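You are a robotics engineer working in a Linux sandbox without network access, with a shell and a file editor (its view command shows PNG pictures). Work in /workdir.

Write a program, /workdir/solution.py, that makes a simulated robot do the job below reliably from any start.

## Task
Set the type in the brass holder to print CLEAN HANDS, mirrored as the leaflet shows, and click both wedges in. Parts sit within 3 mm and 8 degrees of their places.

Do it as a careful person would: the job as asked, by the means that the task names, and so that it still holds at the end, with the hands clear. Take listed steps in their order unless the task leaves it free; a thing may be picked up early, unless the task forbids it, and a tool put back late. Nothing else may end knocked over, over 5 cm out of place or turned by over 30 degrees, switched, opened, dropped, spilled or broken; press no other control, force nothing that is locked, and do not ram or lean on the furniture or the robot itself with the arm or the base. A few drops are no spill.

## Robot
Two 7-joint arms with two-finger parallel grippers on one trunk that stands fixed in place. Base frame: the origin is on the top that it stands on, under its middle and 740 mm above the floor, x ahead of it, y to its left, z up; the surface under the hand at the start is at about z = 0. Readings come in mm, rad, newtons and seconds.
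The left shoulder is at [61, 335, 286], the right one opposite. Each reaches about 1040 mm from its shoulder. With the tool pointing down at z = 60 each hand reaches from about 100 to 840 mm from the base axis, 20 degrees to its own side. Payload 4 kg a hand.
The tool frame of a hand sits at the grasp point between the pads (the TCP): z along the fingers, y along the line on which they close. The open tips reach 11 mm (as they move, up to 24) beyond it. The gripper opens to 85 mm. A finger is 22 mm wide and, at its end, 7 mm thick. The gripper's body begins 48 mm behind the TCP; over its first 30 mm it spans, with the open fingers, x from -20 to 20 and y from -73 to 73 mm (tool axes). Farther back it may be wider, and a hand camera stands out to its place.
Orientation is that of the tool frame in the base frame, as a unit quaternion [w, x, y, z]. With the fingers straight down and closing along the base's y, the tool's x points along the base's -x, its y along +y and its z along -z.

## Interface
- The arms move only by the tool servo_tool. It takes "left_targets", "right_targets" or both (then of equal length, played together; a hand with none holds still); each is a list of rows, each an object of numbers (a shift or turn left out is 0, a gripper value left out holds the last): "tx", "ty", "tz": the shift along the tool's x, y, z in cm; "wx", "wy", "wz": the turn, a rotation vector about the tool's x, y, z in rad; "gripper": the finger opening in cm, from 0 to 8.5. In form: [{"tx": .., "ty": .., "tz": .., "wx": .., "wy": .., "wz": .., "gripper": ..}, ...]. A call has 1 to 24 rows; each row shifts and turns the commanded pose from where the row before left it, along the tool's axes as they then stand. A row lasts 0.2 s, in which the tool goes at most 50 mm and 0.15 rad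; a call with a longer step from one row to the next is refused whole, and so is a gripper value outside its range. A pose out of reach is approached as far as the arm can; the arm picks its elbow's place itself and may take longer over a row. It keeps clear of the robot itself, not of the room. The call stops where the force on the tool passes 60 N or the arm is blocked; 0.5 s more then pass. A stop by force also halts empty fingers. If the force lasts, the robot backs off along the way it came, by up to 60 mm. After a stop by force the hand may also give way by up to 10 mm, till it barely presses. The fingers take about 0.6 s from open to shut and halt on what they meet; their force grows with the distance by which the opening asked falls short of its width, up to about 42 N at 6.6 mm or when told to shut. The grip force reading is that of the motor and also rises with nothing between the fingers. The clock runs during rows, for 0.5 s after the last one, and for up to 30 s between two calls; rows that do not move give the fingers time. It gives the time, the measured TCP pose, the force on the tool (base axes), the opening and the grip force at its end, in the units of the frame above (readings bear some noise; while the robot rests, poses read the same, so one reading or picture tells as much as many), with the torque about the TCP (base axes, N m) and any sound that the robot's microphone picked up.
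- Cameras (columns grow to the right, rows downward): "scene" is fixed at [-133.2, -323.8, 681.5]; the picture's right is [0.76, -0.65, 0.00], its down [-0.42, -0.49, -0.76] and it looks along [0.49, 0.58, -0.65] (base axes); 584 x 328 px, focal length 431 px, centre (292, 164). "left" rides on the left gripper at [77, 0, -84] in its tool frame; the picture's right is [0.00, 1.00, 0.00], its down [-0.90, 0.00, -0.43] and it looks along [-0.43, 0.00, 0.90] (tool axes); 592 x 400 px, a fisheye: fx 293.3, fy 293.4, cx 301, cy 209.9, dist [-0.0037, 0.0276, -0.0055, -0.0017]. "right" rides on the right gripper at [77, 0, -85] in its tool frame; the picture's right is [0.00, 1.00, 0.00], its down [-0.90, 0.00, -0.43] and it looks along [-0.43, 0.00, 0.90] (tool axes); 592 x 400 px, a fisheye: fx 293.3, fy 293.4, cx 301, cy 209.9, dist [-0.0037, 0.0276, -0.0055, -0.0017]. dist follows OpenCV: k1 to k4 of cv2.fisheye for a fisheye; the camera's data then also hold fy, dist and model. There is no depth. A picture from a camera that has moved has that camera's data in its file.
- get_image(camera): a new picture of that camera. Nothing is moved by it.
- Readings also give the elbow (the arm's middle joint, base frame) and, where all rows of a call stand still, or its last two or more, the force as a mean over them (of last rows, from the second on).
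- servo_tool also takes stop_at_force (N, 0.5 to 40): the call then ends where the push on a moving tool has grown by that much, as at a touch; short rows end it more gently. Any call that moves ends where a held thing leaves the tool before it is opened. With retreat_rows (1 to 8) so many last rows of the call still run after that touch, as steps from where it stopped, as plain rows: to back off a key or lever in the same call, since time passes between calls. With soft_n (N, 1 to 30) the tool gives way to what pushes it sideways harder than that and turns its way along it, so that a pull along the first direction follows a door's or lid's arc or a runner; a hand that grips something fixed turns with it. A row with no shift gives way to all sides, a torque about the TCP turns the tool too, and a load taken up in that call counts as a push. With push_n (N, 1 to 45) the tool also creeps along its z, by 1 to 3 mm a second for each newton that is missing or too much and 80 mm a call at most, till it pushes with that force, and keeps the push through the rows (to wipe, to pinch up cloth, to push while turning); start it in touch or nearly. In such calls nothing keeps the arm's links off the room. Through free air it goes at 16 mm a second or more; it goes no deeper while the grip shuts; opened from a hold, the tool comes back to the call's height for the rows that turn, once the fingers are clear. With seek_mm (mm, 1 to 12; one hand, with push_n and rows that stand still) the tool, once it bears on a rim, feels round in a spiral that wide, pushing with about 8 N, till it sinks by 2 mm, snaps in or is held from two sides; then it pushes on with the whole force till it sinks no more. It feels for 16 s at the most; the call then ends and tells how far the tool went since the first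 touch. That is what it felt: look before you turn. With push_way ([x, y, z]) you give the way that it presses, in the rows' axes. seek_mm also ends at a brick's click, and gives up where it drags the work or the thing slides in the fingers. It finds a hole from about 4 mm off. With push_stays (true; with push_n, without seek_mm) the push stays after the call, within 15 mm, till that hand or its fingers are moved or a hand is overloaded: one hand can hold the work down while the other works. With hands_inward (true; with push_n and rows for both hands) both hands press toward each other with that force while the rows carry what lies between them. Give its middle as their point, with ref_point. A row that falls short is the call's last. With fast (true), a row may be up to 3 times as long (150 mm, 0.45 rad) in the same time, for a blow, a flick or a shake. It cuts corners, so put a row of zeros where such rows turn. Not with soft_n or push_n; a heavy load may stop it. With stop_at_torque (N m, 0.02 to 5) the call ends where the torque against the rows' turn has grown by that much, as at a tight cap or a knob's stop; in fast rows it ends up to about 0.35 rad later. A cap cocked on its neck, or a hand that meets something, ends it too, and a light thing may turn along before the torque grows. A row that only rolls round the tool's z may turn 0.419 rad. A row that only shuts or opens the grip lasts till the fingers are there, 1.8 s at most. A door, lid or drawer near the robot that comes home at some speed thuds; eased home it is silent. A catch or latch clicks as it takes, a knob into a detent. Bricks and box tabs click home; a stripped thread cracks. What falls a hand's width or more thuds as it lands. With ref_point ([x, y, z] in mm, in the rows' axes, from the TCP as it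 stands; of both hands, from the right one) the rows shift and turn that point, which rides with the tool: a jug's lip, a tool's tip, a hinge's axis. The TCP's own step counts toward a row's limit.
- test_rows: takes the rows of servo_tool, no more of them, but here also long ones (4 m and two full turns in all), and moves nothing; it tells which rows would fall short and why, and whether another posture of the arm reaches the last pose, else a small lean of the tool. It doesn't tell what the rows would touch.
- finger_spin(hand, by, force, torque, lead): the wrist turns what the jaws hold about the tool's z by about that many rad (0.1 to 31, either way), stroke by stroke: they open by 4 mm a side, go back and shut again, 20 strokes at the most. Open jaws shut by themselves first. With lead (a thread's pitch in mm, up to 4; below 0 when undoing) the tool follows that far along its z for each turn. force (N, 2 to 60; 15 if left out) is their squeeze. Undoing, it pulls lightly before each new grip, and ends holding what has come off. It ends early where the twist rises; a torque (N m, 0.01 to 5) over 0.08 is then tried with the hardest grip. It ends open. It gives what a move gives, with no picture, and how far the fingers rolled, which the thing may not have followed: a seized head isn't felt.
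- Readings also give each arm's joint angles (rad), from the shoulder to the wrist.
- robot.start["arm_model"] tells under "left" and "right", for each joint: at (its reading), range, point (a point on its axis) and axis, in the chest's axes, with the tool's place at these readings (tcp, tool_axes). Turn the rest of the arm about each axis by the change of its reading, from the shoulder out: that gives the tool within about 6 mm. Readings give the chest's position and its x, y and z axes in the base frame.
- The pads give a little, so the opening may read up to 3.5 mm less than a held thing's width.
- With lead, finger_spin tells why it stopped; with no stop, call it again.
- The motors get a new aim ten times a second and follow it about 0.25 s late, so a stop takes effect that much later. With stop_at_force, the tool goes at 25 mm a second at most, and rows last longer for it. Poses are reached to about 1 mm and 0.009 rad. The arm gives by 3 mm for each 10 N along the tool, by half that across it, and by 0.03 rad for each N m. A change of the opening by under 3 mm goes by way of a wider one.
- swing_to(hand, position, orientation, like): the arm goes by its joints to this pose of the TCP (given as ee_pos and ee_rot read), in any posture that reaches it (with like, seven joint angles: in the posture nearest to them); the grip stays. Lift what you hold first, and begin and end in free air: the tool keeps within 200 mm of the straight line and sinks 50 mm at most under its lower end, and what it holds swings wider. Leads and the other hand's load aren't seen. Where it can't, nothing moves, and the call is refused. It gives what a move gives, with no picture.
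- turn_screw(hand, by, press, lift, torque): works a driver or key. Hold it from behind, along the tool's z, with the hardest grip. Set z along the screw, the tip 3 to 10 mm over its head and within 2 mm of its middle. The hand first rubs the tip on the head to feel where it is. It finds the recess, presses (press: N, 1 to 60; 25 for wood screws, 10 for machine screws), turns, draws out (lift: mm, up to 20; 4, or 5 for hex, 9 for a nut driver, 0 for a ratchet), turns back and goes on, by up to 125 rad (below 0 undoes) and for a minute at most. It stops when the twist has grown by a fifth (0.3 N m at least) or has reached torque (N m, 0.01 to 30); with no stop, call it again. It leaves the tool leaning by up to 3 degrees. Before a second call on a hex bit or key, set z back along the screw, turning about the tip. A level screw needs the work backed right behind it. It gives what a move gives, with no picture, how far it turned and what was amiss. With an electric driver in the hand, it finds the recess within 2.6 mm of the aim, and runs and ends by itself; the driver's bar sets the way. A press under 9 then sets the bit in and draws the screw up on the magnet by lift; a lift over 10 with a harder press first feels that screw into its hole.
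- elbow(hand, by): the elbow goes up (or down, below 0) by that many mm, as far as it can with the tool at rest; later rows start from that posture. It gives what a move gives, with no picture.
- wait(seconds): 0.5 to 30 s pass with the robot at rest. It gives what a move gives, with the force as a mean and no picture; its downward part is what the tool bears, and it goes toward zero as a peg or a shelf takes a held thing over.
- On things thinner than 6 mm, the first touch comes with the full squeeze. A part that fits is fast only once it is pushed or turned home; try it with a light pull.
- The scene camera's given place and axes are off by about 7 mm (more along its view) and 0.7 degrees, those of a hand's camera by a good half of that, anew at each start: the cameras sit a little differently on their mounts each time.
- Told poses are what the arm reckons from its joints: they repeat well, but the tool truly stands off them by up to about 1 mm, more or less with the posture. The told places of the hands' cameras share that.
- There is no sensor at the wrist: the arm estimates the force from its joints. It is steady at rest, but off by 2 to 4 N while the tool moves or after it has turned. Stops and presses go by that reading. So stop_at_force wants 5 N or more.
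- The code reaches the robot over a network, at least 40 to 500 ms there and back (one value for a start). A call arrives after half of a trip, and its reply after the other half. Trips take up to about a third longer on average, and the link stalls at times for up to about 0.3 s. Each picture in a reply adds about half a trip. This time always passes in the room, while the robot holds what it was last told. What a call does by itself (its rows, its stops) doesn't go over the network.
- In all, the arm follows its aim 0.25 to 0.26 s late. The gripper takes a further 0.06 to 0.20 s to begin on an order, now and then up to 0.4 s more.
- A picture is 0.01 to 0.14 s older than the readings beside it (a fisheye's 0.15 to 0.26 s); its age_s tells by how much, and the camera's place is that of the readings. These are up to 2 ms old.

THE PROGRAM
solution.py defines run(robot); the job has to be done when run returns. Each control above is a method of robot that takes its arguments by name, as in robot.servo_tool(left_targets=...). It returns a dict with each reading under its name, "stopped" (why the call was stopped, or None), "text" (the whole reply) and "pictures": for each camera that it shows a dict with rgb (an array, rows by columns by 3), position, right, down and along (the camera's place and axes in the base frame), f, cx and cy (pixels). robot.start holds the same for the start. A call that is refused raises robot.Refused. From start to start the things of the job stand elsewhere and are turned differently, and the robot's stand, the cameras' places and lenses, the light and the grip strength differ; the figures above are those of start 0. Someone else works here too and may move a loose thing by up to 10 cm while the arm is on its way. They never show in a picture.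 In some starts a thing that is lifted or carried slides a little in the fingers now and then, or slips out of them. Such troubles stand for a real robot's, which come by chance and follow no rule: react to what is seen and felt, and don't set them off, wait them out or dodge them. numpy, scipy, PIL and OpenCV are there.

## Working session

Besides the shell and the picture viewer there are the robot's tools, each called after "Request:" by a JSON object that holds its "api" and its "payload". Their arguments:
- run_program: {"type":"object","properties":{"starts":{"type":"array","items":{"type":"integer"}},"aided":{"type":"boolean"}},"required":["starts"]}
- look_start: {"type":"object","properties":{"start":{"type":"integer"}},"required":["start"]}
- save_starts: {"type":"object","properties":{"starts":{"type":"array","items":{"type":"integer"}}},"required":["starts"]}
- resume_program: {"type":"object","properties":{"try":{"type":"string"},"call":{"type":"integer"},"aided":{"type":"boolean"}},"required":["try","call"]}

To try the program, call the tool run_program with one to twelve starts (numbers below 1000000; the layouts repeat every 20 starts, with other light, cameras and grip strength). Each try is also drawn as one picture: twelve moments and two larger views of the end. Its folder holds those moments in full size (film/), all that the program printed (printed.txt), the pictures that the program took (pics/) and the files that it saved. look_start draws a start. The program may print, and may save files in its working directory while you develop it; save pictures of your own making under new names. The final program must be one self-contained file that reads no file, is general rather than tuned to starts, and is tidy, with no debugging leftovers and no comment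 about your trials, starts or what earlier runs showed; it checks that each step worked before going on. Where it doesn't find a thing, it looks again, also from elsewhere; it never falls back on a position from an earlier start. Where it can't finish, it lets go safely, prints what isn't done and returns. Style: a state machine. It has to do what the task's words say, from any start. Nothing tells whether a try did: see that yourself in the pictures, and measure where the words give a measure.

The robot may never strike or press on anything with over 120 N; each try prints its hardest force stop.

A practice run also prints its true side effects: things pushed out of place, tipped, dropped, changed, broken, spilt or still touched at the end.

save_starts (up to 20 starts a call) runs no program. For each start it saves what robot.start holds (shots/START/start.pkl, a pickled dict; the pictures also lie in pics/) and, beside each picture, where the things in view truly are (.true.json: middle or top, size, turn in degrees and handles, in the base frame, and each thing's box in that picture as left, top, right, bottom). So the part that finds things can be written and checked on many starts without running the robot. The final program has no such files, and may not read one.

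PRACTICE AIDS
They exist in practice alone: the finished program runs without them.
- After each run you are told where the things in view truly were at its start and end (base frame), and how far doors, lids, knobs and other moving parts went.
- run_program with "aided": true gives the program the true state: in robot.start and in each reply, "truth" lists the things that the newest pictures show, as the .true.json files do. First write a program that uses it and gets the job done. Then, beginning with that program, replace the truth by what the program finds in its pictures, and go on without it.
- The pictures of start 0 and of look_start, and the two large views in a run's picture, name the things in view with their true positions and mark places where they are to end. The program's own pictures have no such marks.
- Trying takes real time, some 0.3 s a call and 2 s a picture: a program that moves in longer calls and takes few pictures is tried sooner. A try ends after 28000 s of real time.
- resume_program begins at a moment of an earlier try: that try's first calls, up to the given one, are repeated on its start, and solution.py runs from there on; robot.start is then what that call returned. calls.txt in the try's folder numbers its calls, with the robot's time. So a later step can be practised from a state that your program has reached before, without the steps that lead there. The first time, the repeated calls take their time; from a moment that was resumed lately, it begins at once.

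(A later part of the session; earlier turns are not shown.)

```bash
cd /workdir && cat src/a_geometry.py src/b_models.py src/c_vision.py
```

```text
"""Sets CLEAN HANDS, mirrored, in the brass type holder and locks both rows with their wedges.

Lengths are in mm, angles in degrees, poses are 4 x 4 matrices in the base frame.
"""
import functools
import itertools
import re
from dataclasses import dataclass, replace

import cv2
import numpy as np
from scipy import ndimage
from scipy.optimize import least_squares
from scipy.spatial.transform import Rotation

# ---------------------------------------------------------------- the kit

MAT_TOP = 6.0
HOLDER_HALF = np.array([66.0, 39.0, 8.0])   # x runs toward the blue dots, y toward the first row
HOLDER_TOP = MAT_TOP + 16.0
SLOT_HALF = np.array([55.1, 9.6])
SLOT_DEPTH = 10.0
SLOT_FLOOR = HOLDER_TOP - SLOT_DEPTH
SLOT_Y = (20.0, -20.0)
DOT_X = 60.7
HALF = {"block": np.array([8.0, 9.0, 12.0]), "wedge": np.array([6.0, 9.0, 10.0])}
WEDGE_PROFILE = ((-3.8, -10.0), (3.8, -10.0), (6.0, -3.0), (5.7, 10.0), (-5.7, 10.0), (-6.0, -3.0))
PAD_HALF = np.array([7.5, 8.5])
WOOD_TOP, PAD_TOP, GLYPH_MID = 8.0, 10.5, 11.25

# As the leaflet shows them, from the holder's plain end to the dots.
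ROWS = (("heart", "N", "A", "E", "L", "C", "wedge"), ("S", "D", "N", "A", "H", "heart", "wedge"))
SPARES = ("T", "Y")
SAME_UPSIDE_DOWN = ("H", "N", "S", "wedge")


# ---------------------------------------------------------------- poses

def shift(x=0.0, y=0.0, z=0.0):
    pose = np.tile(np.eye(4), np.broadcast(x, y, z).shape + (1, 1))
    pose[..., 0, 3], pose[..., 1, 3], pose[..., 2, 3] = x, y, z
    return pose


def turn(x=0.0, y=0.0, z=0.0):
    """The turn by a rotation vector."""
    vector = np.stack(np.broadcast_arrays(x, y, z), -1).astype(float)
    pose = np.tile(np.eye(4), vector.shape[:-1] + (1, 1))
    matrices = Rotation.from_rotvec(vector.reshape(-1, 3), degrees=True).as_matrix()
    pose[..., :3, :3] = matrices.reshape(vector.shape[:-1] + (3, 3))
    return pose


def place_of(pose):
    return pose[..., :3, 3]


def moved_to(pose, place):
    pose = pose.copy()
    pose[..., :3, 3] = place
    return pose


def raised(pose, height):
    return shift(z=height) @ pose


def rotation_vector(pose):
    return Rotation.from_matrix(pose[:3, :3]).as_rotvec(degrees=True)


def heading(vector):
    return np.degrees(np.arctan2(vector[1], vector[0]))


def wrap(angle):
    return (angle + 180.0) % 360.0 - 180.0


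def carry(pose, points):
    """Points given in the frame of one pose (or of each of many), in the outer frame."""
    return points @ np.swapaxes(pose[..., :3, :3], -1, -2) + pose[..., None, :3, 3]


def grid(*axes):
    return np.stack(np.meshgrid(*axes, indexing="ij"), -1).reshape(-1, len(axes))


def span(reach, step):
    count = int(reach / step)
    return np.arange(-count, count + 1) * float(step)


def corners_of(half):
    return grid(*zip(-half, half))


def box_distance(points, half):
    """Signed distance of points from a box about the origin."""
    beyond = np.abs(points) - half
    return np.linalg.norm(np.maximum(beyond, 0), axis=-1) + np.minimum(beyond.max(-1), 0)


inverse = np.linalg.inv
norm = np.linalg.norm


# ---------------------------------------------------------------- the hand's shape

def tip_reach(opening):
    """How far the fingertips stand beyond the TCP; they swing on links 57 mm long."""
    return 24.0 - 57.0 + np.sqrt(57.0 ** 2 - (opening / 2 - 6.3) ** 2)


def hand_boxes(opening):
    """The hand as boxes (least corner, greatest corner) in the tool frame."""
    inner, tip = opening / 2, tip_reach(opening)
    finger = [((-11, inner, tip - 38), (11, inner + 7.5, tip)),
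              ((-8, inner + 7, tip - 22), (8, inner + 13, tip - 5)),
              ((-14, inner + 3, tip - 40), (14, inner + 20, tip - 22)),
              ((-20, inner, tip - 58), (20, inner + 32, tip - 38)),
              ((-20, 10, -80), (20, 73, tip - 58))]
    mirrored = [((a[0], -b[1], a[2]), (b[0], -a[1], b[2])) for a, b in finger]
    body = [((-20, -40, -80), (20, 40, -48)), ((-40, -42, -170), (40, 42, -76)),
            ((-56, -20, -120), (-35, 20, -78)), ((55, -19, -114), (98, 19, -78)),
            ((30, -49, -172), (80, 49, -128)), ((-46, -46, -330), (46, 46, -170))]
    return np.array(finger + mirrored + body, float)


# ---------------------------------------------------------------- what the things look like

@dataclass
class Outline:
    """Edges of a thing as rows of points, and spots on it that bear its telling colour."""
    points: np.ndarray      # edge, point, xyz
    faces: np.ndarray       # edge, the two faces that meet there, their normals
    spots: np.ndarray = None
    spot_normals: np.ndarray = None
    colour: str = None

    def unhidden(self, eye, boxes):
        """The outline without the edges that the boxes (pose, half sizes) hide from the eye."""
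        toward = (eye - self.points) / norm(eye - self.points, axis=-1, keepdims=True)
        rays = self.points + np.arange(2, 50, 2)[:, None, None, None] * toward
        hidden = np.zeros(self.points.shape[:2], bool)
        for pose, half in boxes:
            hidden |= (box_distance(carry(inverse(pose), rays), half) < 0).any(0)
        shown = hidden.mean(1) < 0.4
        return Outline(self.points[shown], self.faces[shown])


def prism_edges(profile, half_y, piece=25.0):
    """Edges of a convex x-z profile (anticlockwise) drawn out along y, cut into short pieces."""
    corners = np.array([(x, 0.0, z) for x, z in profile])
    sides = np.roll(corners, -1, 0) - corners
    normals = np.cross(sides, (0, -1, 0)) / norm(sides, axis=1, keepdims=True)
    across = np.array([0.0, 1.0, 0.0])
    lines = []
    for i, corner in enumerate(corners):
        lines.append((corner - across * half_y, corner + across * half_y, normals[i - 1], normals[i]))
        for sign in (-1, 1):
            start = corner + sign * across * half_y
            lines.append((start, start + sides[i], normals[i], sign * across))
    edges = []
    for start, end, *faces in lines:
        pieces = int(np.ceil(norm(end - start) / piece))
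        for i in range(pieces):
            fractions = (i + np.linspace(0.12, 0.88, 7)) / pieces
            edges.append((start + fractions[:, None] * (end - start), np.array(faces)))
    return edges


def box_edges(half, low, high):
    return prism_edges([(-half[0], low), (half[0], low), (half[0], high), (-half[0], high)], half[1])


def side_spots(half, heights):
    """Spots and their normals round the four sides of a box."""
    spots = []
    for axis, sign, along, z in itertools.product((0, 1), (-1, 1), (-0.6, 0.0, 0.6), heights):
        spot, normal = np.array([0.0, 0.0, z]), np.zeros(3)
        spot[axis], spot[1 - axis], normal[axis] = sign * half[axis], along * half[1 - axis], sign
        spots.append((spot, normal))
    return spots


def make_outline(edges, spots=(), colour=None):
    return Outline(*map(np.array, zip(*edges)), *map(np.array, zip(*spots)), colour=colour)


def block_outline():
    wood = box_edges(HALF["block"], -HALF["block"][2], WOOD_TOP)
    for _, faces in wood:   # the pad hides the wood's far top edges
        if faces[:, 2].max() > 0.5:
            faces[:] = faces[faces[:, 2].argmin()]
    pad = [edge for edge in box_edges(PAD_HALF, WOOD_TOP, PAD_TOP) if edge[1][:, 2].max() > 0.5]
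    return make_outline(wood + pad, side_spots(PAD_HALF, [(WOOD_TOP + PAD_TOP) / 2]), "pink")


def wedge_outline():
    _, y, z = HALF["wedge"]
    edges = prism_edges(WEDGE_PROFILE, y)
    top = [(np.array([a, b, z]), np.array([0.0, 0.0, 1.0])) for a in (-4, 4) for b in (-7, 0, 7)]
    return make_outline(edges, side_spots(HALF["wedge"], (-3, 3, 8)) + top, "blue")


def holder_outline():
    """The holder's frame lies in the middle of its top. Its short ends alone tell its place lengthwise, so they count more."""
    rims = [(points + (0, y, 0), np.array([(0.0, 0.0, 1.0)] * 2))
            for points, faces in box_edges(SLOT_HALF, -SLOT_DEPTH, 0.0) if faces[:, 2].max() > 0.5 for y in SLOT_Y]
    box = box_edges(HOLDER_HALF, -2 * HOLDER_HALF[2], 0.0)
    ends = [edge for edge in box if np.ptp(edge[0][:, 1]) > 1]
    return make_outline(box + rims + 2 * ends)


def wood_outline():
    foot = [(np.array([x, y, -HALF["block"][2]]), np.array([0.0, 0.0, -1.0])) for x in (-5, 0, 5) for y in (-6, 0, 6)]
    return make_outline(box_edges(HALF["block"], -HALF["block"][2], WOOD_TOP),
                        side_spots(HALF["block"], (-9, -3, 3)) + foot, "wood")


WOOD = wood_outline()
OUTLINES = {"block": block_outline(), "wedge": wedge_outline(), "holder": holder_outline()}


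def arc(x, y, rx, ry, start, end):
    angles = np.radians(np.linspace(start, end, 13))
    return list(zip(x + rx * np.cos(angles), y + ry * np.sin(angles)))


# The letters as they stand on the type, mirrored, as lines of a round pen.
STROKES = {
    "A": [[(-4.6, -5.8), (0, 5.8), (4.6, -5.8)], [(-3.1, -2.0), (3.1, -2.0)]],
    "C": [arc(-0.5, 0, 4.9, 5.8, -130, 130)],
    "D": [[(3.9, -5.8), (3.9, 5.8)] + arc(1.2, 0, 5.3, 5.8, 90, 270) + [(3.9, -5.8)]],
    "E": [[(-3.5, 5.8), (3.5, 5.8), (3.5, -5.8), (-3.5, -5.8)], [(3.5, 0), (-2.4, 0)]],
    "H": [[(-4, -5.8), (-4, 5.8)], [(4, -5.8), (4, 5.8)], [(-4, 0), (4, 0)]],
    "L": [[(3.5, 5.8), (3.5, -5.8), (-3.5, -5.8)]],
    "N": [[(-4, 5.8), (-4, -5.8), (4, 5.8), (4, -5.8)]],
    "S": [arc(0, 2.9, 3.5, 2.9, 153, -90) + arc(0, -2.9, 3.5, 2.9, 90, 333)],
    "T": [[(-4.6, 5.8), (4.6, 5.8)], [(0, 5.8), (0, -5.8)]],
    "Y": [[(-4.4, 5.8), (0, 0), (4.4, 5.8)], [(0, 0), (0, -5.8)]],
    "heart": [arc(-2.9, 2.4, 2.2, 2.2, 0, 220) + [(0, -4.0)] + arc(2.9, 2.4, 2.2, 2.2, -40, 180)],
}
GLYPHS = tuple(STROKES)
FACE_POINTS = grid(span(6, 1), span(7, 1), [GLYPH_MID])


def glyph_pattern(name, softness):
    """The face's brightness at the face points, with zero mean and unit length."""
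    scale, middle = 10, 140
    canvas = np.ones((2 * middle + 1,) * 2, np.float32)
    lines = [np.round(np.array(line) * scale + middle).astype(np.int32) for line in STROKES[name]]
    cv2.polylines(canvas, lines, False, 0.0, 22)
    if name == "heart":
        cv2.fillPoly(canvas, lines, 0.0)
    column, row = (FACE_POINTS[:, :2] * scale + middle).astype(int).T
    pattern = cv2.GaussianBlur(canvas, (0, 0), softness * scale)[row, column]
    pattern -= pattern.mean()
    return pattern / norm(pattern)


PATTERNS = {softness: np.array([glyph_pattern(name, softness) for name in GLYPHS]) for softness in (0.6, 0.9, 1.2)}


# ---------------------------------------------------------------- pictures

def blur(image, sigma):
    return cv2.GaussianBlur(image, (0, 0), sigma)


def sample(image, pixels):
    rows = np.ascontiguousarray(pixels, np.float32).reshape(-1, 2)
    count = len(rows)
    rows = np.resize(rows, (-(-count // 1024), 1024, 2))
    values = cv2.remap(image, rows, None, cv2.INTER_LINEAR)
    return values.reshape((-1,) + image.shape[2:])[:count].reshape(pixels.shape[:-1] + image.shape[2:])


class View:
    """A hand camera's picture, with its place and the channels that the fits work on."""

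    def __init__(self, picture, tool, opening, load, correction):
        self.tool, self.opening, self.load = tool, opening, load
        self.told = moved_to(np.eye(4), picture["position"])
        axes = np.array([picture["right"], picture["down"], picture["along"]]).T
        self.told[:3, :3] = Rotation.from_matrix(axes).as_matrix()
        self.focal = np.array([picture["f"], picture["fy"]])
        self.centre = np.array([picture["cx"], picture["cy"]])
        self.lens = picture["dist"]
        rgb = np.asarray(picture["rgb"], np.float32)
        self.red = np.log(blur(rgb[..., 0], 0.6) + 20)
        self.bright = blur(rgb[..., 1], 1.0) > 24
        self.correct(correction)
        self._split_colours(rgb)
        light = blur(rgb.mean(2), 12)[..., None] + 15
        channels = rgb @ np.float32([[0.2, 1, 0], [0.2, -1, -1], [0.2, 0, 1]]) / light
        self.slopes = {}
        for sigma in (0.9, 2.0):
            smooth = blur(channels, sigma) * (sigma + 0.6)
            self.slopes[sigma] = np.dstack([np.gradient(smooth, axis=axis) for axis in (1, 0)])

    def correct(self, correction):
        """Sets the camera's offset on its mount, and with it which pixels the hand leaves clear."""
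        self.eye = self.told @ correction
        rows, columns = np.indices(self.red.shape)
        boxes = [grid(*zip(low, high)) for low, high in hand_boxes(self.opening)[:11]]
        if self.load is not None:
            boxes.append(carry(self.load, corners_of(HALF["block"] + 2)))
        within_lens = np.hypot(columns - self.centre[0], rows - self.centre[1]) < 315
        clear = self.blanked(within_lens, [carry(self.tool, corners) for corners in boxes])
        self.clear = cv2.erode(clear, np.ones((5, 5)), borderValue=0).astype(np.float32)
        self.lit = self.clear * self.bright

    def _split_colours(self, rgb):
        """Two hues that are zero on the mat, whatever the light and the camera's cast."""
        logs = np.log(blur(rgb, 1.0) + 6)
        blue = logs[..., 2] - logs[..., 1]
        pink = logs[..., 0] - logs[..., 1] + blue / 2
        lit = self.lit > 0
        on_mat = lit & (pink < np.percentile(pink[lit], 6) + 0.1)
        self.pink = pink - np.median(pink[on_mat])
        self.blue = blue - np.median(blue[on_mat])
        self.mat = ((self.pink < 0.15) & (np.abs(self.blue - 0.08) < 0.22)).astype(np.float32)
        self.brass = (np.abs(self.pink - 0.26) < 0.1) & (self.blue < -0.1) | (logs[..., :2].min(-1) > np.log(240))
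        self.colours = {"pink": np.clip((self.pink - 0.47) / 0.15, 0, 1),
                        "wood": np.clip((self.pink - 0.28) / 0.06, 0, 1),
                        "blue": np.clip((self.blue - 0.3) / 0.15, 0, 1)}

    def project(self, points):
        local = ((points - place_of(self.eye)) @ self.eye[:3, :3]).astype(np.float32)
        off_axis = np.hypot(local[..., 0], local[..., 1]) + 1e-6
        angle = np.arctan2(off_axis, local[..., 2])
        return local[..., :2] * (self._bend(angle) * angle / off_axis)[..., None] * self.focal + self.centre

    def _bend(self, angle):
        square = np.minimum(angle, 1.4) ** 2
        k = self.lens
        return 1 + square * (k[0] + square * (k[1] + square * (k[2] + square * k[3])))

    def point_at(self, pixel, height):
        """Where the ray through a pixel meets a level plane."""
        flat = (np.asarray(pixel) - self.centre) / self.focal
        angle = radius = norm(flat) + 1e-9
        for _ in range(8):
            angle = radius / self._bend(angle)
        ray = self.eye[:3, :3] @ np.append(flat * np.sin(angle) / radius, np.cos(angle))
        return place_of(self.eye) + ray * (height - self.eye[2, 3]) / min(ray[2], -1e-3)

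    def sees(self, points):
        return sample(self.clear, self.project(points)) > 0.9

    def blanked(self, mask, boxes):
        """The mask without the pixels that the boxes, given by their corners, cover."""
        mask = mask.astype(np.uint8)
        for corners in boxes:
            cv2.fillConvexPoly(mask, cv2.convexHull(self.project(corners).round().astype(np.int32)), 0)
        return mask

    def patches(self, colour, known):
        """Patches in a part's colour that lie outside the known boxes: (middle pixel, area in pixels)."""
        mask = (self.pink > 0.54 if colour == "pink" else self.blue > 0.42 if colour == "blue"
                else (self.pink > 0.35) & (self.blue < blur(self.blue, 15) - 0.07))
        mask = cv2.morphologyEx(self.blanked(mask * self.lit, known), cv2.MORPH_OPEN, np.ones((2, 2)))
        if colour == "pink":
            mask = cv2.morphologyEx(mask, cv2.MORPH_CLOSE, np.ones((5, 5)))
        _, _, stats, middles = cv2.connectedComponentsWithStats(mask)
        return zip(middles[1:], stats[1:, cv2.CC_STAT_AREA])

    def edge_match(self, outline, poses, sigma=0.9, masked=True):
        """For each pose, from 0 to 1: how well the edges that face the camera show in the picture."""
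        edges, count, _ = outline.points.shape
        pixels = self.project(carry(poses, outline.points.reshape(-1, 3))).reshape(-1, edges, count, 2)
        eye = carry(inverse(poses), place_of(self.eye)[None])
        toward = eye - outline.points[:, count // 2]
        facing = np.einsum("pek,efk->pef", toward, outline.faces).max(-1) / norm(toward, axis=-1)
        run = pixels[:, :, -1] - pixels[:, :, 0]
        length = norm(run, axis=-1) + 1e-6
        slopes = sample(self.slopes[sigma], pixels)
        shown = sample(self.clear, pixels) if masked else np.ones(pixels.shape[:-1])
        slopes = (slopes * shown[..., None]).sum(2) / (shown.sum(2)[..., None] + 0.5)
        step = norm(slopes[..., :3] * run[..., 1:] - slopes[..., 3:] * run[..., :1], axis=-1) / length
        weight = np.clip(facing / 0.12, 0, 1) * length * shown.mean(2)
        return (weight * step / (step + 0.08)).sum(1) / (weight.sum(1) + 10)

    def colour_match(self, outline, poses):
        """For each pose: the share of the spots facing the camera that bear their colour."""
        toward = carry(inverse(poses), place_of(self.eye)[None]) - outline.spots
        weight = np.clip((toward * outline.spot_normals).sum(-1) / norm(toward, axis=-1), 0, 0.4)
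        found = sample(self.colours[outline.colour], self.project(carry(poses, outline.spots)))
        return (weight * found).sum(1) / (weight.sum(1) + 0.3)

    def wedge_misfit(self, pose):
        """How far, in pixels, the blue patch's shape is from that of a wedge at this pose; it tells the tapered end."""
        around = self.blanked(np.ones(self.blue.shape), [carry(pose, corners_of(HALF["wedge"] + 3))]) == 0
        patch = np.argwhere(ndimage.binary_opening(around & (self.blue > 0.3), np.ones((3, 3))))[:, ::-1]
        if not len(patch):
            return 0.0
        corners = np.array([(x, y, z) for x, z in WEDGE_PROFILE for y in (-HALF["wedge"][1], HALF["wedge"][1])])
        angles = np.radians(np.arange(0, 360, 7.5))
        waves = np.array([wave(order * angles) for order in (1, 2, 0) for wave in (np.cos, np.sin)])
        excess = (patch @ waves[:2]).max(0) - (self.project(carry(pose, corners)) @ waves[:2]).max(0)
        return np.abs(excess - np.linalg.lstsq(waves.T, excess, rcond=None)[0] @ waves).mean()

    def glyph_match(self, poses):
        """For each pose and glyph: its correlation with the picture of the block's face."""
        face = sample(self.red, self.project(carry(poses, FACE_POINTS)))
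        face -= face.mean(1, keepdims=True)
        pixel_size = norm(place_of(poses[0]) - place_of(self.eye)) / self.focal[0]
        patterns = PATTERNS[min(PATTERNS, key=lambda softness: abs(softness - 1.4 * pixel_size))]
        return face @ patterns.T / (norm(face, axis=1, keepdims=True) + 0.1)


# ---------------------------------------------------------------- fitting poses to pictures

def climb(score, spread, rounds=12, count=100):
    """The parameters, starting from zero, at which score is best: a cross-entropy search."""
    random = np.random.default_rng(0)
    spread = np.asarray(spread, float)
    middle, shape = np.zeros(len(spread)), np.eye(len(spread))
    for _ in range(rounds):
        trials = random.multivariate_normal(middle, shape, count)
        trials[0] = middle
        best = trials[np.argsort(-score(trials * spread))[:count // 7]]
        shape = 0.25 * shape + 0.75 * (best - middle).T @ (best - middle) / len(best)
        middle = best.mean(0)
    return middle * spread


def nudge(steps):
    return shift(*steps.T[:3]) @ turn(*steps.T[3:])


def refine(score, pose, spread, axes=np.eye(4), stiffness=0.0, **effort):
    """Improves a pose by shifts and turns along the given axes; spread sizes each of the six."""
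    pivot = moved_to(axes, place_of(pose))
    rest = inverse(pivot) @ pose
    give = np.maximum(spread, 1e-9)
    steps = climb(lambda s: score(pivot @ nudge(s) @ rest) - stiffness * ((s / give) ** 2).sum(1), spread, **effort)
    pose = pivot @ nudge(steps) @ rest
    return pose, float(score(pose[None])[0])


def fit_holder(views, guess, reach, rise=0, contents=()):
    """The holder within reach of a guess (and within rise of its height): (pose, match)."""
    boxes = [(part.pose, HALF[part.kind]) for part in contents]
    outlines = [OUTLINES["holder"].unhidden(place_of(inverse(guess) @ view.eye), boxes) for view in views]

    def score(poses, sigma=0.9):
        return np.mean([view.edge_match(outline, poses, sigma) for view, outline in zip(views, outlines)], 0)

    level = moved_to(guess, np.append(guess[:2, 3], HOLDER_TOP))
    layers = [level @ poses_round((0, 0, z), reach, 2.5, [yaw]) for z, yaw in grid(span(rise, 5), span(reach / 3, 2))]
    pose = np.concatenate(layers)[np.concatenate([score(layer, 2.0) for layer in layers]).argmax()]
    pose, _ = refine(lambda poses: score(poses, 2.0), pose, [1, 1, 0.5 + rise / 6, 0, 0, 1], rounds=6, count=56)
    lengthwise = pose @ shift(span(8, 0.5))
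    return refine(score, lengthwise[score(lengthwise).argmax()], [0.5, 0.5, 0.6, 0, 0, 0.4], rounds=8, count=70)


def border_match(views, holder):
    """From 0 to 1: how well an end and a long side of the holder lie where the mat begins to show."""
    shares = np.zeros((2, 2))
    for axis, side in np.ndindex(2, 2):
        out = (2 * side - 1) * np.eye(3)[axis]
        line = (out + np.linspace(-0.9, 0.9, 15)[:, None] * np.eye(3)[1 - axis]) * HOLDER_HALF
        agree = []
        for view in views:
            faced = (place_of(inverse(holder) @ view.eye) - line[0]) @ out > 0
            points = carry(holder, np.array([line - 3 * out, line + 4 * out - (0, 0, 2 * HOLDER_HALF[2] * faced)]))
            within, beyond = sample(view.mat, view.project(points)) > 0.5
            agree += list((beyond & ~within)[view.sees(points).all(0)])
        shares[axis, side] = sum(agree) / max(len(agree), 4)
    return shares.max(1).min()


def calibrate(views, guess):
    """From views round the holder: the camera's offset on its mount, the holder's pose, and the match."""
    seen = [fit_holder([view], guess, 16, 15)[0] for view in views]
    rows = np.vstack([np.hstack([-view.told[:3, :3], np.eye(3)[:, :2]]) for view in views])
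    told = np.hstack([place_of(pose) - (0, 0, HOLDER_TOP) for pose in seen])
    rough = least_squares(lambda x: rows @ x - told, np.r_[0, 0, 0, guess[:2, 3]], loss="soft_l1").x
    holder = moved_to(seen[0], np.append(rough[3:], HOLDER_TOP))
    spread = np.array([3, 3, 6, 0.4, 0.4, 0.4, 3, 3, 1.5])
    total = np.r_[rough[:3], np.zeros(6)]

    def holder_at(steps):
        return shift(*steps.T[6:8]) @ holder @ turn(z=steps.T[8])

    def score(steps, sigma):
        steps = total + steps
        undo = inverse(nudge(steps[:, :6]))
        match = [view.edge_match(OUTLINES["holder"], view.eye @ undo @ inverse(view.told) @ holder_at(steps), sigma)
                 for view in views]
        return np.mean(match, 0) - 2e-4 * ((steps / spread)[:, :6] ** 2).sum(1)

    for sigma, scale in ((2.0, 0.5), (0.9, 0.25)):
        total = total + climb(lambda steps: score(steps, sigma), spread * scale, rounds=20, count=180)
    return nudge(total[:6]), holder_at(total), float(score(np.zeros((1, 9)), 0.9)[0])


def likeness(views, kind, poses, sigma=0.9, masked=True):
    outline = OUTLINES[kind]
    return np.mean([view.edge_match(outline, poses, sigma, masked) + 0.3 * view.colour_match(outline, poses)
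                    for view in views], 0)


def part_score(views, kind, name, masked=True):
    """The score for poses of a part; a block's glyph counts where its name is known."""
    def score(poses):
        glyph = name in GLYPHS and np.mean([view.glyph_match(poses)[:, GLYPHS.index(name)] for view in views], 0)
        return likeness(views, kind, poses, masked=masked) + 0.5 * glyph

    return score


def poses_round(place, reach, step, yaws):
    """Level poses on a grid about a place."""
    x, y, yaw = grid(span(reach, step), span(reach, step), yaws).T
    return shift(place[0] + x, place[1] + y, place[2]) @ turn(z=yaw)


def best_views(views, place, count=3):
    """The nearest views that show the place free of the fingers."""
    margin = place + np.array([(0, 0, 0), (9, 0, 0), (-9, 0, 0), (0, 9, 0), (0, -9, 0)])
    showing = sorted((norm(place_of(view.eye) - place), i) for i, view in enumerate(views) if view.sees(margin).all())
    return [views[i] for distance, i in showing[:count] if distance < 1.35 * showing[0][0]]


def top_view(views, test, height, allowed=lambda points: True):
    """The level rectangle round the largest allowed area that passes a colour test: (pose, half sizes)."""
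    xs, ys = np.arange(0, 750, 3.0), np.arange(-650, 750, 3.0)
    points = grid(xs, ys, [height])
    passed, shown = np.zeros(len(points)), np.zeros(len(points))
    for view in views:
        pixels = view.project(points)
        weight = sample(view.lit, pixels) * (100 / norm(points - place_of(view.eye), axis=1)) ** 4
        passed += weight * sample(test(view).astype(np.float32), pixels)
        shown += weight
    mask = ndimage.binary_opening((allowed(points) & (passed > 0.5 * shown + 1e-4)).reshape(len(xs), len(ys)))
    labels, count = ndimage.label(ndimage.binary_closing(mask, iterations=2))
    if not count:
        return None, np.zeros(2)
    largest = labels.ravel() == 1 + np.bincount(labels.ravel())[1:].argmax()
    (x, y), (length, width), yaw = cv2.minAreaRect(points[largest, :2].astype(np.float32))
    if length < width:
        length, width, yaw = width, length, yaw + 90
    return shift(x, y, height) @ turn(z=yaw), np.array([length, width]) / 2
```

```bash
cd /workdir && cat src/d_scene.py src/e_arm.py
```

```text
# ---------------------------------------------------------------- what is where

# Standing, on two of its sides, upside down, and on the other two sides.
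RESTS = (np.eye(4), turn(x=90), turn(y=90), turn(x=180), turn(x=-90), turn(y=-90))
# Tilted onto an edge.
LEANS = (turn(x=50), turn(y=50), turn(x=130), turn(y=130), turn(x=90) @ turn(z=45), turn(x=90) @ turn(z=-45))
LEVEL = np.array([1, 1, 0, 0, 0, 3.0])                      # spreads of a search that keeps a part level
LEAST_PATCH = {"pink": 8, "blue": 60, "wood": 120}           # in square mm
LEAFLET_LEAN = 0.5      # the leaflet leans back from just behind the mat by so much for each mm of height
MAST = (np.zeros(2), 90.0, 120.0)                           # the robot's middle post: axis, radius, height


@dataclass(eq=False)
class Part:
    kind: str
    pose: np.ndarray
    name: str = None        # the glyph or "wedge"; None for a block whose face is not read yet
    match: float = 0.0
    closely_seen: bool = False

    @property
    def place(self):
        return place_of(self.pose)

    @property
    def standing(self):
        return self.pose[2, 2] > 0.985


def resting_height(kind, rest):
    return np.abs(rest[2, :3]) @ HALF[kind]


def read_block(view, poses):
    """The standing block, among and near these poses, whose face reads best."""
    scores = view.glyph_match(poses)
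    found = []
    for column in np.argsort(-scores.max(0))[:3]:
        score = part_score([view], "block", GLYPHS[column])
        pose, _ = refine(score, poses[scores[:, column].argmax()], 0.7 * LEVEL, rounds=7, count=56)
        found.append(Part("block", pose, GLYPHS[column], float(view.glyph_match(pose[None])[0, column])))
    return max(found, key=lambda part: part.match)


def measure_held(view, part):
    """The held part's pose in the tool frame, where it may have slid, and how well it shows."""
    score = part_score([view], part.kind, part.name, masked=False)
    x, z, pitch = grid(span(6, 1.5), span(6, 1.5) + 3, span(30, 5)).T
    slid = view.tool @ shift(x, 0, z) @ moved_to(np.eye(4), place_of(view.load)) @ turn(y=pitch) @ moved_to(view.load, 0)
    slid = slid[(score(slid) - 4e-4 * (x ** 2 + z ** 2) - 4e-5 * pitch ** 2).argmax()]
    (pose, match), (other, other_match) = (
        refine(score, start, [1.2, 0.5, 1.0, 0.5, 3, 1], view.tool, stiffness=4e-3)
        for start in (view.tool @ view.load, slid))
    if other_match > match + 0.04:
        pose, match = other, other_match
    return inverse(view.tool) @ pose, match


class Scene:
    def __init__(self):
        self.mat, self.mat_half = None, None
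        self.holder = None
        self.loose = []
        self.seated = []    # parts in the holder; their poses are in its frame
        self.hints = []     # (match, place) where a picture may show a part

    def find_mat(self, views):
        self.mat, self.mat_half = top_view(views, lambda view: (view.pink < 0.17) & (view.blue < 0.3), MAT_TOP)
        return self.mat_half[1] > 100

    def find_holder(self, views):
        """Finds the holder roughly by its brass: on the mat, as the leaflet shows holders too."""
        pose, half = top_view(views, lambda view: view.brass, HOLDER_TOP, lambda points: self.on_mat(points) > -15)
        found = np.abs(half - HOLDER_HALF[:2]).max() < 20
        if found:
            self.holder = pose
        return found

    def orient_holder(self, views):
        """Turns the holder's frame so that its x runs toward the dots."""
        def dots(pose):
            around = [carry(pose, grid(DOT_X + span(2, 1), y + span(2, 1), [0])) for y in SLOT_Y]
            return sum(sample(view.blue, view.project(points)).mean() for view in views for points in around)

        self.holder = max((self.holder, self.holder @ turn(z=180)), key=dots)

    def track_holder(self, views, reach=6):
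        """Measures the holder afresh near its last place; False if it isn't there."""
        if not views:
            return False
        pose, match = fit_holder(views, self.holder, reach, contents=self.seated)
        if norm(place_of(pose - self.holder)) > 3:
            pose, match = fit_holder(views, pose, reach, contents=self.seated)
        found = match > 0.48 and border_match(views, pose) > 0.4
        if found:
            self.holder = pose
        return found

    def on_mat(self, place):
        """How far a place lies inside the mat's edge."""
        return -box_distance(carry(inverse(self.mat), np.atleast_2d(place))[:, :2], self.mat_half)

    def off_holder(self, place):
        return box_distance(carry(inverse(self.holder), np.atleast_2d(place))[:, :2], HOLDER_HALF[:2])

    @property
    def leaflet_foot(self):
        return self.mat[0, 3] + self.mat_half[1] + 8

    def floors(self, place):
        """The heights at which something near this place may rest."""
        inside, apart = self.on_mat(place)[0], self.off_holder(place)[0]
        on_type = any(norm((self.holder @ part.pose)[:2, 3] - place[:2]) < 25 for part in self.seated)
        return [height for height, possible in (
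            (MAT_TOP, inside > -14 and apart > -10), (0.0, inside < 14 and apart > -10),
            (SLOT_FLOOR, apart < 0), (HOLDER_TOP, apart < 10), (SLOT_FLOOR + 24, on_type)) if possible]

    def sunk(self, kind, poses):
        """For each pose: how deep a part there would lie within the holder's brass."""
        points = carry(inverse(self.holder) @ poses, grid(*np.linspace(-HALF[kind], HALF[kind], 4).T))
        depths = [-box_distance(points + (0, 0, HOLDER_HALF[2]), HOLDER_HALF)]
        depths += [box_distance(points - (0, y, 0), np.append(SLOT_HALF, SLOT_DEPTH)) for y in SLOT_Y]
        return np.min(depths, 0).max(-1)

    def within_bench(self, place):
        return (self.on_mat(place)[0] > -130 and 60 < place[0] < self.leaflet_foot + 5
                and norm(place[:2] - MAST[0]) > MAST[1] - 15)

    def boxes(self):
        """Every known part as (part, pose, half sizes)."""
        return ([(part, part.pose, HALF[part.kind]) for part in self.loose]
                + [(part, self.holder @ part.pose, HALF[part.kind]) for part in self.seated])

    def known(self, colour):
        """The corners of all the boxes that account for a colour."""
        boxes = [(pose, half + 2.5) for _, pose, half in self.boxes()]
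        if colour == "blue":
            boxes += [(self.holder @ shift(DOT_X, y), np.array([6.0, 6.0, 1.0])) for y in SLOT_Y]
        if colour == "wood":
            boxes.append((self.holder @ shift(z=-HOLDER_HALF[2]), HOLDER_HALF + 5))
        return [carry(pose, corners_of(half)) for pose, half in boxes]

    def seeds(self, views, colour, farthest):
        """Patches that no known part accounts for, the largest first: (view, pixel, place)."""
        found = []
        for view in views:
            for pixel, area in view.patches(colour, self.known(colour)):
                place = view.point_at(pixel, 22.0)
                distance = norm(place - place_of(view.eye))
                size = area * (distance / view.focal[0]) ** 2
                if LEAST_PATCH[colour] < size < 1200 and distance < farthest and self.within_bench(place):
                    found.append((area, view, pixel, place))
        return [seed[1:] for seed in sorted(found, key=lambda seed: -seed[0])]

    def scan(self, views, farthest=400.0):
        """Adds the parts that the views show and that are not known yet."""
        for colour in LEAST_PATCH:
            tried = []
            seeds = self.seeds(views, colour, farthest)
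            while seeds:
                view, pixel, place = seeds.pop(0)
                near = [other for other, other_place in tried if norm(place - other_place) < 6]
                if view in near or len(near) > 1:
                    continue
                tried.append((view, place))
                part = self.identify(views, view, colour, pixel)
                if part is None or any(norm(part.place - place_of(pose)) < 11 for _, pose, _ in self.boxes()):
                    continue
                if part.match > (0.52 if colour == "wood" else 0.45):
                    self.loose.append(part)
                    seeds = self.seeds(views, colour, farthest)
                elif part.match > 0.33:
                    self.hints.append((part.match, part.place))

    def forget_missing(self, views, farthest):
        """Strikes out the loose parts that the views should show and do not."""
        for part in list(self.loose):
            near = best_views(views, part.place)
            if near and norm(part.place - place_of(near[0].eye)) < farthest:
                poses = shift(*grid(span(3, 1), span(3, 1), [0]).T) @ part.pose
                if max(likeness([view], part.kind, poses).max() for view in near) < 0.45:
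                    self.loose.remove(part)

    def remeasure(self, part, view):
        """Measures a standing part afresh in a close view; False if it doesn't stand there."""
        poses = poses_round(part.place, 4.5, 1.5, heading(part.pose[:3, 0]) + np.arange(0, 360, 7.5))
        if part.kind == "block":
            found = read_block(view, poses)
        else:
            pose = poses[likeness([view], "wedge", poses, 2.0).argmax()]
            pose, match = refine(part_score([view], "wedge", None), pose, 0.7 * LEVEL)
            found = Part("wedge", pose, "wedge", match)
        if found.match < (0.8 if part.kind == "block" else 0.68) or likeness([view], part.kind, found.pose[None])[0] < 0.5:
            return False
        part.pose, part.name, part.match, part.closely_seen = found.pose, found.name, found.match, True
        return True

    def identify(self, views, view, colour, pixel):
        """The part that best explains a coloured patch, or None."""
        kind = "wedge" if colour == "blue" else "block"
        place = view.point_at(pixel, 22.0)
        ray = place - place_of(view.eye)
        views = best_views(views, place)
        if not views:
            return None
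        floors = self.floors(place)
        upright, fit = None, 0.0
        if colour == "pink":
            readings = []
            for floor in floors:
                faces = poses_round(view.point_at(pixel, floor + 12 + PAD_TOP), 4.5, 1.5, np.arange(0, 360, 10))
                part = read_block(view, raised(faces, -PAD_TOP))
                part.pose, _ = refine(part_score(views, kind, part.name), part.pose, 0.5 * LEVEL, rounds=6, count=56)
                readings.append((part, likeness(views, kind, part.pose[None])[0]))
            upright, fit = max(readings, key=lambda reading: reading[0].match + reading[1])
            if upright.match > 0.85 and fit > 0.68 and len(views) > 1:
                return upright

        def score(poses, sigma=0.9):
            off_patch = norm(np.cross(place_of(poses) - place, ray), axis=1) / norm(ray)
            match = likeness(views, kind, poses, sigma) - 0.06 * np.maximum(off_patch - 15, 0)
            for _, known, half in self.boxes():
                match -= 0.06 * np.maximum(half[0] + HALF[kind][0] - 1 - norm(place_of(poses - known), axis=1), 0)
            if self.off_holder(place)[0] < 25:      # there the holder's own edges can pass for a part's
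                match -= 0.05 * np.maximum(self.sunk(kind, poses) - 2, 0)
                if kind == "block":
                    match -= 0.3 * (0.9 - np.mean([view.colour_match(WOOD, poses) for view in views], 0))
            return match

        def fitted(rest, floor):
            height = resting_height(kind, rest)
            anchor = np.array([0, 0, PAD_TOP - 1 if colour == "pink" else 0.0])
            anchor_height = floor + height + rest[2, :3] @ anchor
            middle = view.point_at(pixel, anchor_height + (height / 2 if abs(rest[2, 2]) < 0.5 else 0))
            poses = poses_round(np.append(middle[:2], anchor_height), 8, 2, np.arange(0, 360, 12))
            poses = poses @ rest @ shift(*-anchor)
            return refine(score, poses[score(poses, 2.0).argmax()], 1.2 * LEVEL, rounds=8, count=70)

        fits = [fitted(rest, floor) for rest in RESTS[kind == "block":4] for floor in floors]
        pose, match = max(fits, key=lambda entry: entry[1])
        if upright and upright.match > 0.75 and fit > match - 0.05:
            return upright
        if len(views) > 1 and (len(floors) > 1 or match < 0.6):
            fits += [fitted(rest, floor) for rest in LEANS for floor in floors]
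            leaning = [refine(score, start, [2, 2, 2.5, 14, 14, 8], rounds=16, count=140)
                       for start, _ in sorted(fits, key=lambda entry: -entry[1])[:5]]
            other, other_match = max(leaning, key=lambda entry: entry[1])
            if other_match > max(match + 0.06, 0.52):
                pose, match = other, other_match
        if kind == "block":
            return Part(kind, pose, None, match)
        pose = min((pose, pose @ turn(x=180)), key=lambda pose: sum(view.wedge_misfit(pose) for view in views))
        return Part(kind, pose, "wedge", match)


# ---------------------------------------------------------------- the arms

DOWN = turn(y=180)                      # fingers down, closing along y
UPPER_ARM, FOREARM, WRIST_TO_TCP = 421.0, 314.0, 310.0
WRIST_RANGE = (256.0, 715.0)            # the wrist's distance from the shoulder
OPEN, WIDE = 31.0, 85.0


class Setback(Exception):
    """A step did not work out; the state machine looks again and goes on from there."""


def tool_pose(place, yaw, tilt=(0.0, 0.0)):
    return shift(*place) @ turn(*tilt) @ turn(z=yaw) @ DOWN


def yaw_and_tilt(tool):
    axis = np.cross((0, 0, -1), tool[:3, 2])[:2]
    tilt = axis / max(norm(axis), 1e-9) * np.degrees(np.arccos(np.clip(-tool[2, 2], -1, 1)))
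    return heading((turn(*-tilt) @ tool @ DOWN)[:3, 0]), tilt


def rows_between(start, poses, stride):
    """Servo rows that lead through the poses, none longer than stride."""
    rows = []
    for pose in poses:
        way, spin = place_of(pose) - place_of(start), rotation_vector(inverse(start) @ pose)
        count = int(max(1, np.ceil(norm(way) / stride), np.ceil(norm(spin) / (8.3 * max(1, stride / 50)))))
        for i in range(count):
            step = (start @ turn(*spin * i / count))[:3, :3].T @ way / count
            values = np.r_[step / 10, np.radians(spin / count)].tolist()
            rows.append(dict(zip(("tx", "ty", "tz", "wx", "wy", "wz"), values)))
        start = pose
    return rows


class Arm:
    def __init__(self, robot, side):
        self.robot, self.side = robot, side
        self.sign = 1 if side == "left" else -1
        points = np.array(robot.start["arm_model"][side]["point"])
        self.shoulder = robot.start["chest position"] + np.append(points[0, :2], points[1, 2])
        self.home = tool_pose((380, self.sign * 400, 260), -90)
        self.correction = np.eye(4)     # the camera's true place on its mount
        self.load = None                # the held part's pose in the tool frame
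        self.clicks = 0                 # catches heard to take, less those heard to let go
        self.refusals = 0               # poses in a row that the arm could not get to
        self.read(robot.start)
        self.aim = self.tool            # the pose that the next rows start from, as best known

    def read(self, reply):
        w, x, y, z = reply[self.side + "_ee_rot"]
        self.tool = shift(*reply[self.side + "_ee_pos"])
        self.tool[:3, :3] = Rotation.from_quat((x, y, z, w)).as_matrix()
        self.opening = reply[self.side + "_width"]
        self.elbow = np.array(reply[self.side + "_elbow"])
        self.bend = np.degrees(reply[self.side + "_joint angles"][5])
        heard = " ".join(re.findall("heard:(.*)", reply["text"]))
        self.clicks += heard.count("snap") + heard.count("click") - heard.count("pop")
        return "the part slipped out" if self.lost_load else reply["stopped"]

    @property
    def lost_load(self):
        return self.load is not None and self.opening < 6

    def servo(self, rows, **options):
        return self.read(self.robot.servo_tool(**{self.side + "_targets": rows}, **options))

    def follow(self, poses, opening=None, stride=48.0, rest=0, **options):
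        """Moves through the poses; gives the reason if the arm was stopped on the way."""
        rows = rows_between(self.aim, poses, stride) + [{"tz": 0.0}] * rest
        if opening is not None and abs(opening - self.opening) > 2:
            rows[0] = dict(rows[0], gripper=opening / 10)
        for first in range(0, len(rows), 24):
            stopped = self.servo(rows[first:first + 24], **options)
            if stopped:
                self.aim = self.tool
                return stopped
        goal, short = poses[-1], len(poses) < 3 and norm(place_of(poses[-1]) - place_of(self.aim)) < 45
        missed = place_of(self.tool) - place_of(goal)
        # The arm's sag stays much the same over a short move, while its scatter is new each time.
        halfway = goal @ turn(*rotation_vector(inverse(goal) @ self.tool) / 2)
        self.aim = shift(*missed / 2) @ halfway if short and norm(missed) < 3 else self.tool
        return "the arm fell short" if norm(missed) > 7 else None

    def move(self, *poses, **options):
        stopped = self.follow(poses, **options)
        if stopped:
            raise Setback(stopped)

    def grip(self, opening):
        self.servo([{"gripper": opening / 10}])

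    def elbow_strays(self, goal):
        """Whether the elbow, if it keeps its outward lean, would stand far out to the side at that pose."""
        now, then = (np.radians(heading(self.wrist(tool))) for tool in (self.tool, goal))
        lean = self.sign * (self.elbow - self.shoulder)[:2] @ (-np.sin(now), np.cos(now))
        return lean > 60 and lean * np.cos(then) + self.sign * UPPER_ARM / 2 * np.sin(then) > 130

    def raise_elbow(self):
        self.read(self.robot.elbow(hand=self.side, by=200))
        self.aim = self.tool

    def can_follow(self, poses):
        reply = self.robot.test_rows(**{self.side + "_targets": rows_between(self.aim, poses, 4000.0)})
        self.refusals = self.refusals + 1 if "would fall short" in reply["text"] else 0
        return not self.refusals

    def unfold(self):
        """Swings to the home pose, elbow up, which is the posture that all plans assume."""
        rise = self.home[2, 3] - self.aim[2, 3]
        if rise > 40:
            self.follow([raised(self.aim, rise)])
        x, y, z, w = Rotation.from_matrix(self.home[:3, :3]).as_quat()
        self.read(self.robot.swing_to(hand=self.side, position=place_of(self.home).tolist(), orientation=[w, x, y, z],
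                                      like=[0, 0.3, 0, 1.9, 0, 0.9, -1.57 * self.sign]))
        self.aim, self.refusals = self.tool, 0

    def look(self):
        picture = self.robot.get_image(camera=self.side)["pictures"][self.side]
        return View(picture, self.tool, self.opening, self.load, self.correction)

    def wrist(self, tool):
        return place_of(tool) - WRIST_TO_TCP * tool[:3, 2] - self.shoulder

    def posture(self, tool):
        """The wrist's bend, and its roll from -360 to 0, with the elbow up."""
        wrist = self.wrist(tool)
        distance = norm(wrist)
        along = np.clip((distance ** 2 + UPPER_ARM ** 2 - FOREARM ** 2) / (2 * distance), 0, UPPER_ARM)
        up = np.cross(np.cross(wrist, (0, 0, 1)), wrist)
        forearm = wrist - wrist * along / distance - up / norm(up) * np.sqrt(UPPER_ARM ** 2 - along ** 2)
        forearm = tool[:3, :3].T @ forearm / norm(forearm)
        return np.degrees(np.arccos(forearm[2])), heading(-forearm) % 360 - 360

    def reaches(self, tool):
        """Whether the pose is well within the joints' ranges, and clear of the other hand at its home."""
        wrist = self.wrist(tool)
        if not (WRIST_RANGE[0] < norm(wrist) < WRIST_RANGE[1] and norm(wrist[:2]) > 130 and abs(heading(wrist)) < 115):
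            return False
        bend, roll = self.posture(tool)
        return 15 < bend < 110 and -340 < roll < -20 and self.sign * (tool[1, 3] + self.home[1, 3]) > 160

    def sweep(self, start, goal):
        """Poses from start to goal on a straight line, turning the way that the wrist's roll allows."""
        (yaw, tilt), (last_yaw, last_tilt) = yaw_and_tilt(start), yaw_and_tilt(goal)
        bearing = heading(self.wrist(start))
        swing = heading(self.wrist(goal)) - bearing
        roll = self.posture(goal)[1] - self.posture(start)[1]
        roll += wrap(last_yaw - yaw - swing - roll)
        way = place_of(goal) - place_of(start)
        count = int(max(norm(way) / 44, (abs(roll + swing) + norm(last_tilt - tilt)) / 7.5)) + 1
        poses = []
        for share in np.arange(1, count) / count:
            pose = tool_pose(place_of(start) + share * way, 0, tilt + share * (last_tilt - tilt))
            wrist = self.wrist(pose)
            needed = np.sqrt(max(WRIST_RANGE[0] ** 2 - wrist[2] ** 2, 130.0 ** 2))
            pose[:2, 3] += wrist[:2] * max(0, needed / norm(wrist[:2]) - 1)
            poses.append(pose @ turn(z=-(yaw + heading(wrist) - bearing + share * roll)))
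        return poses + [goal]
```

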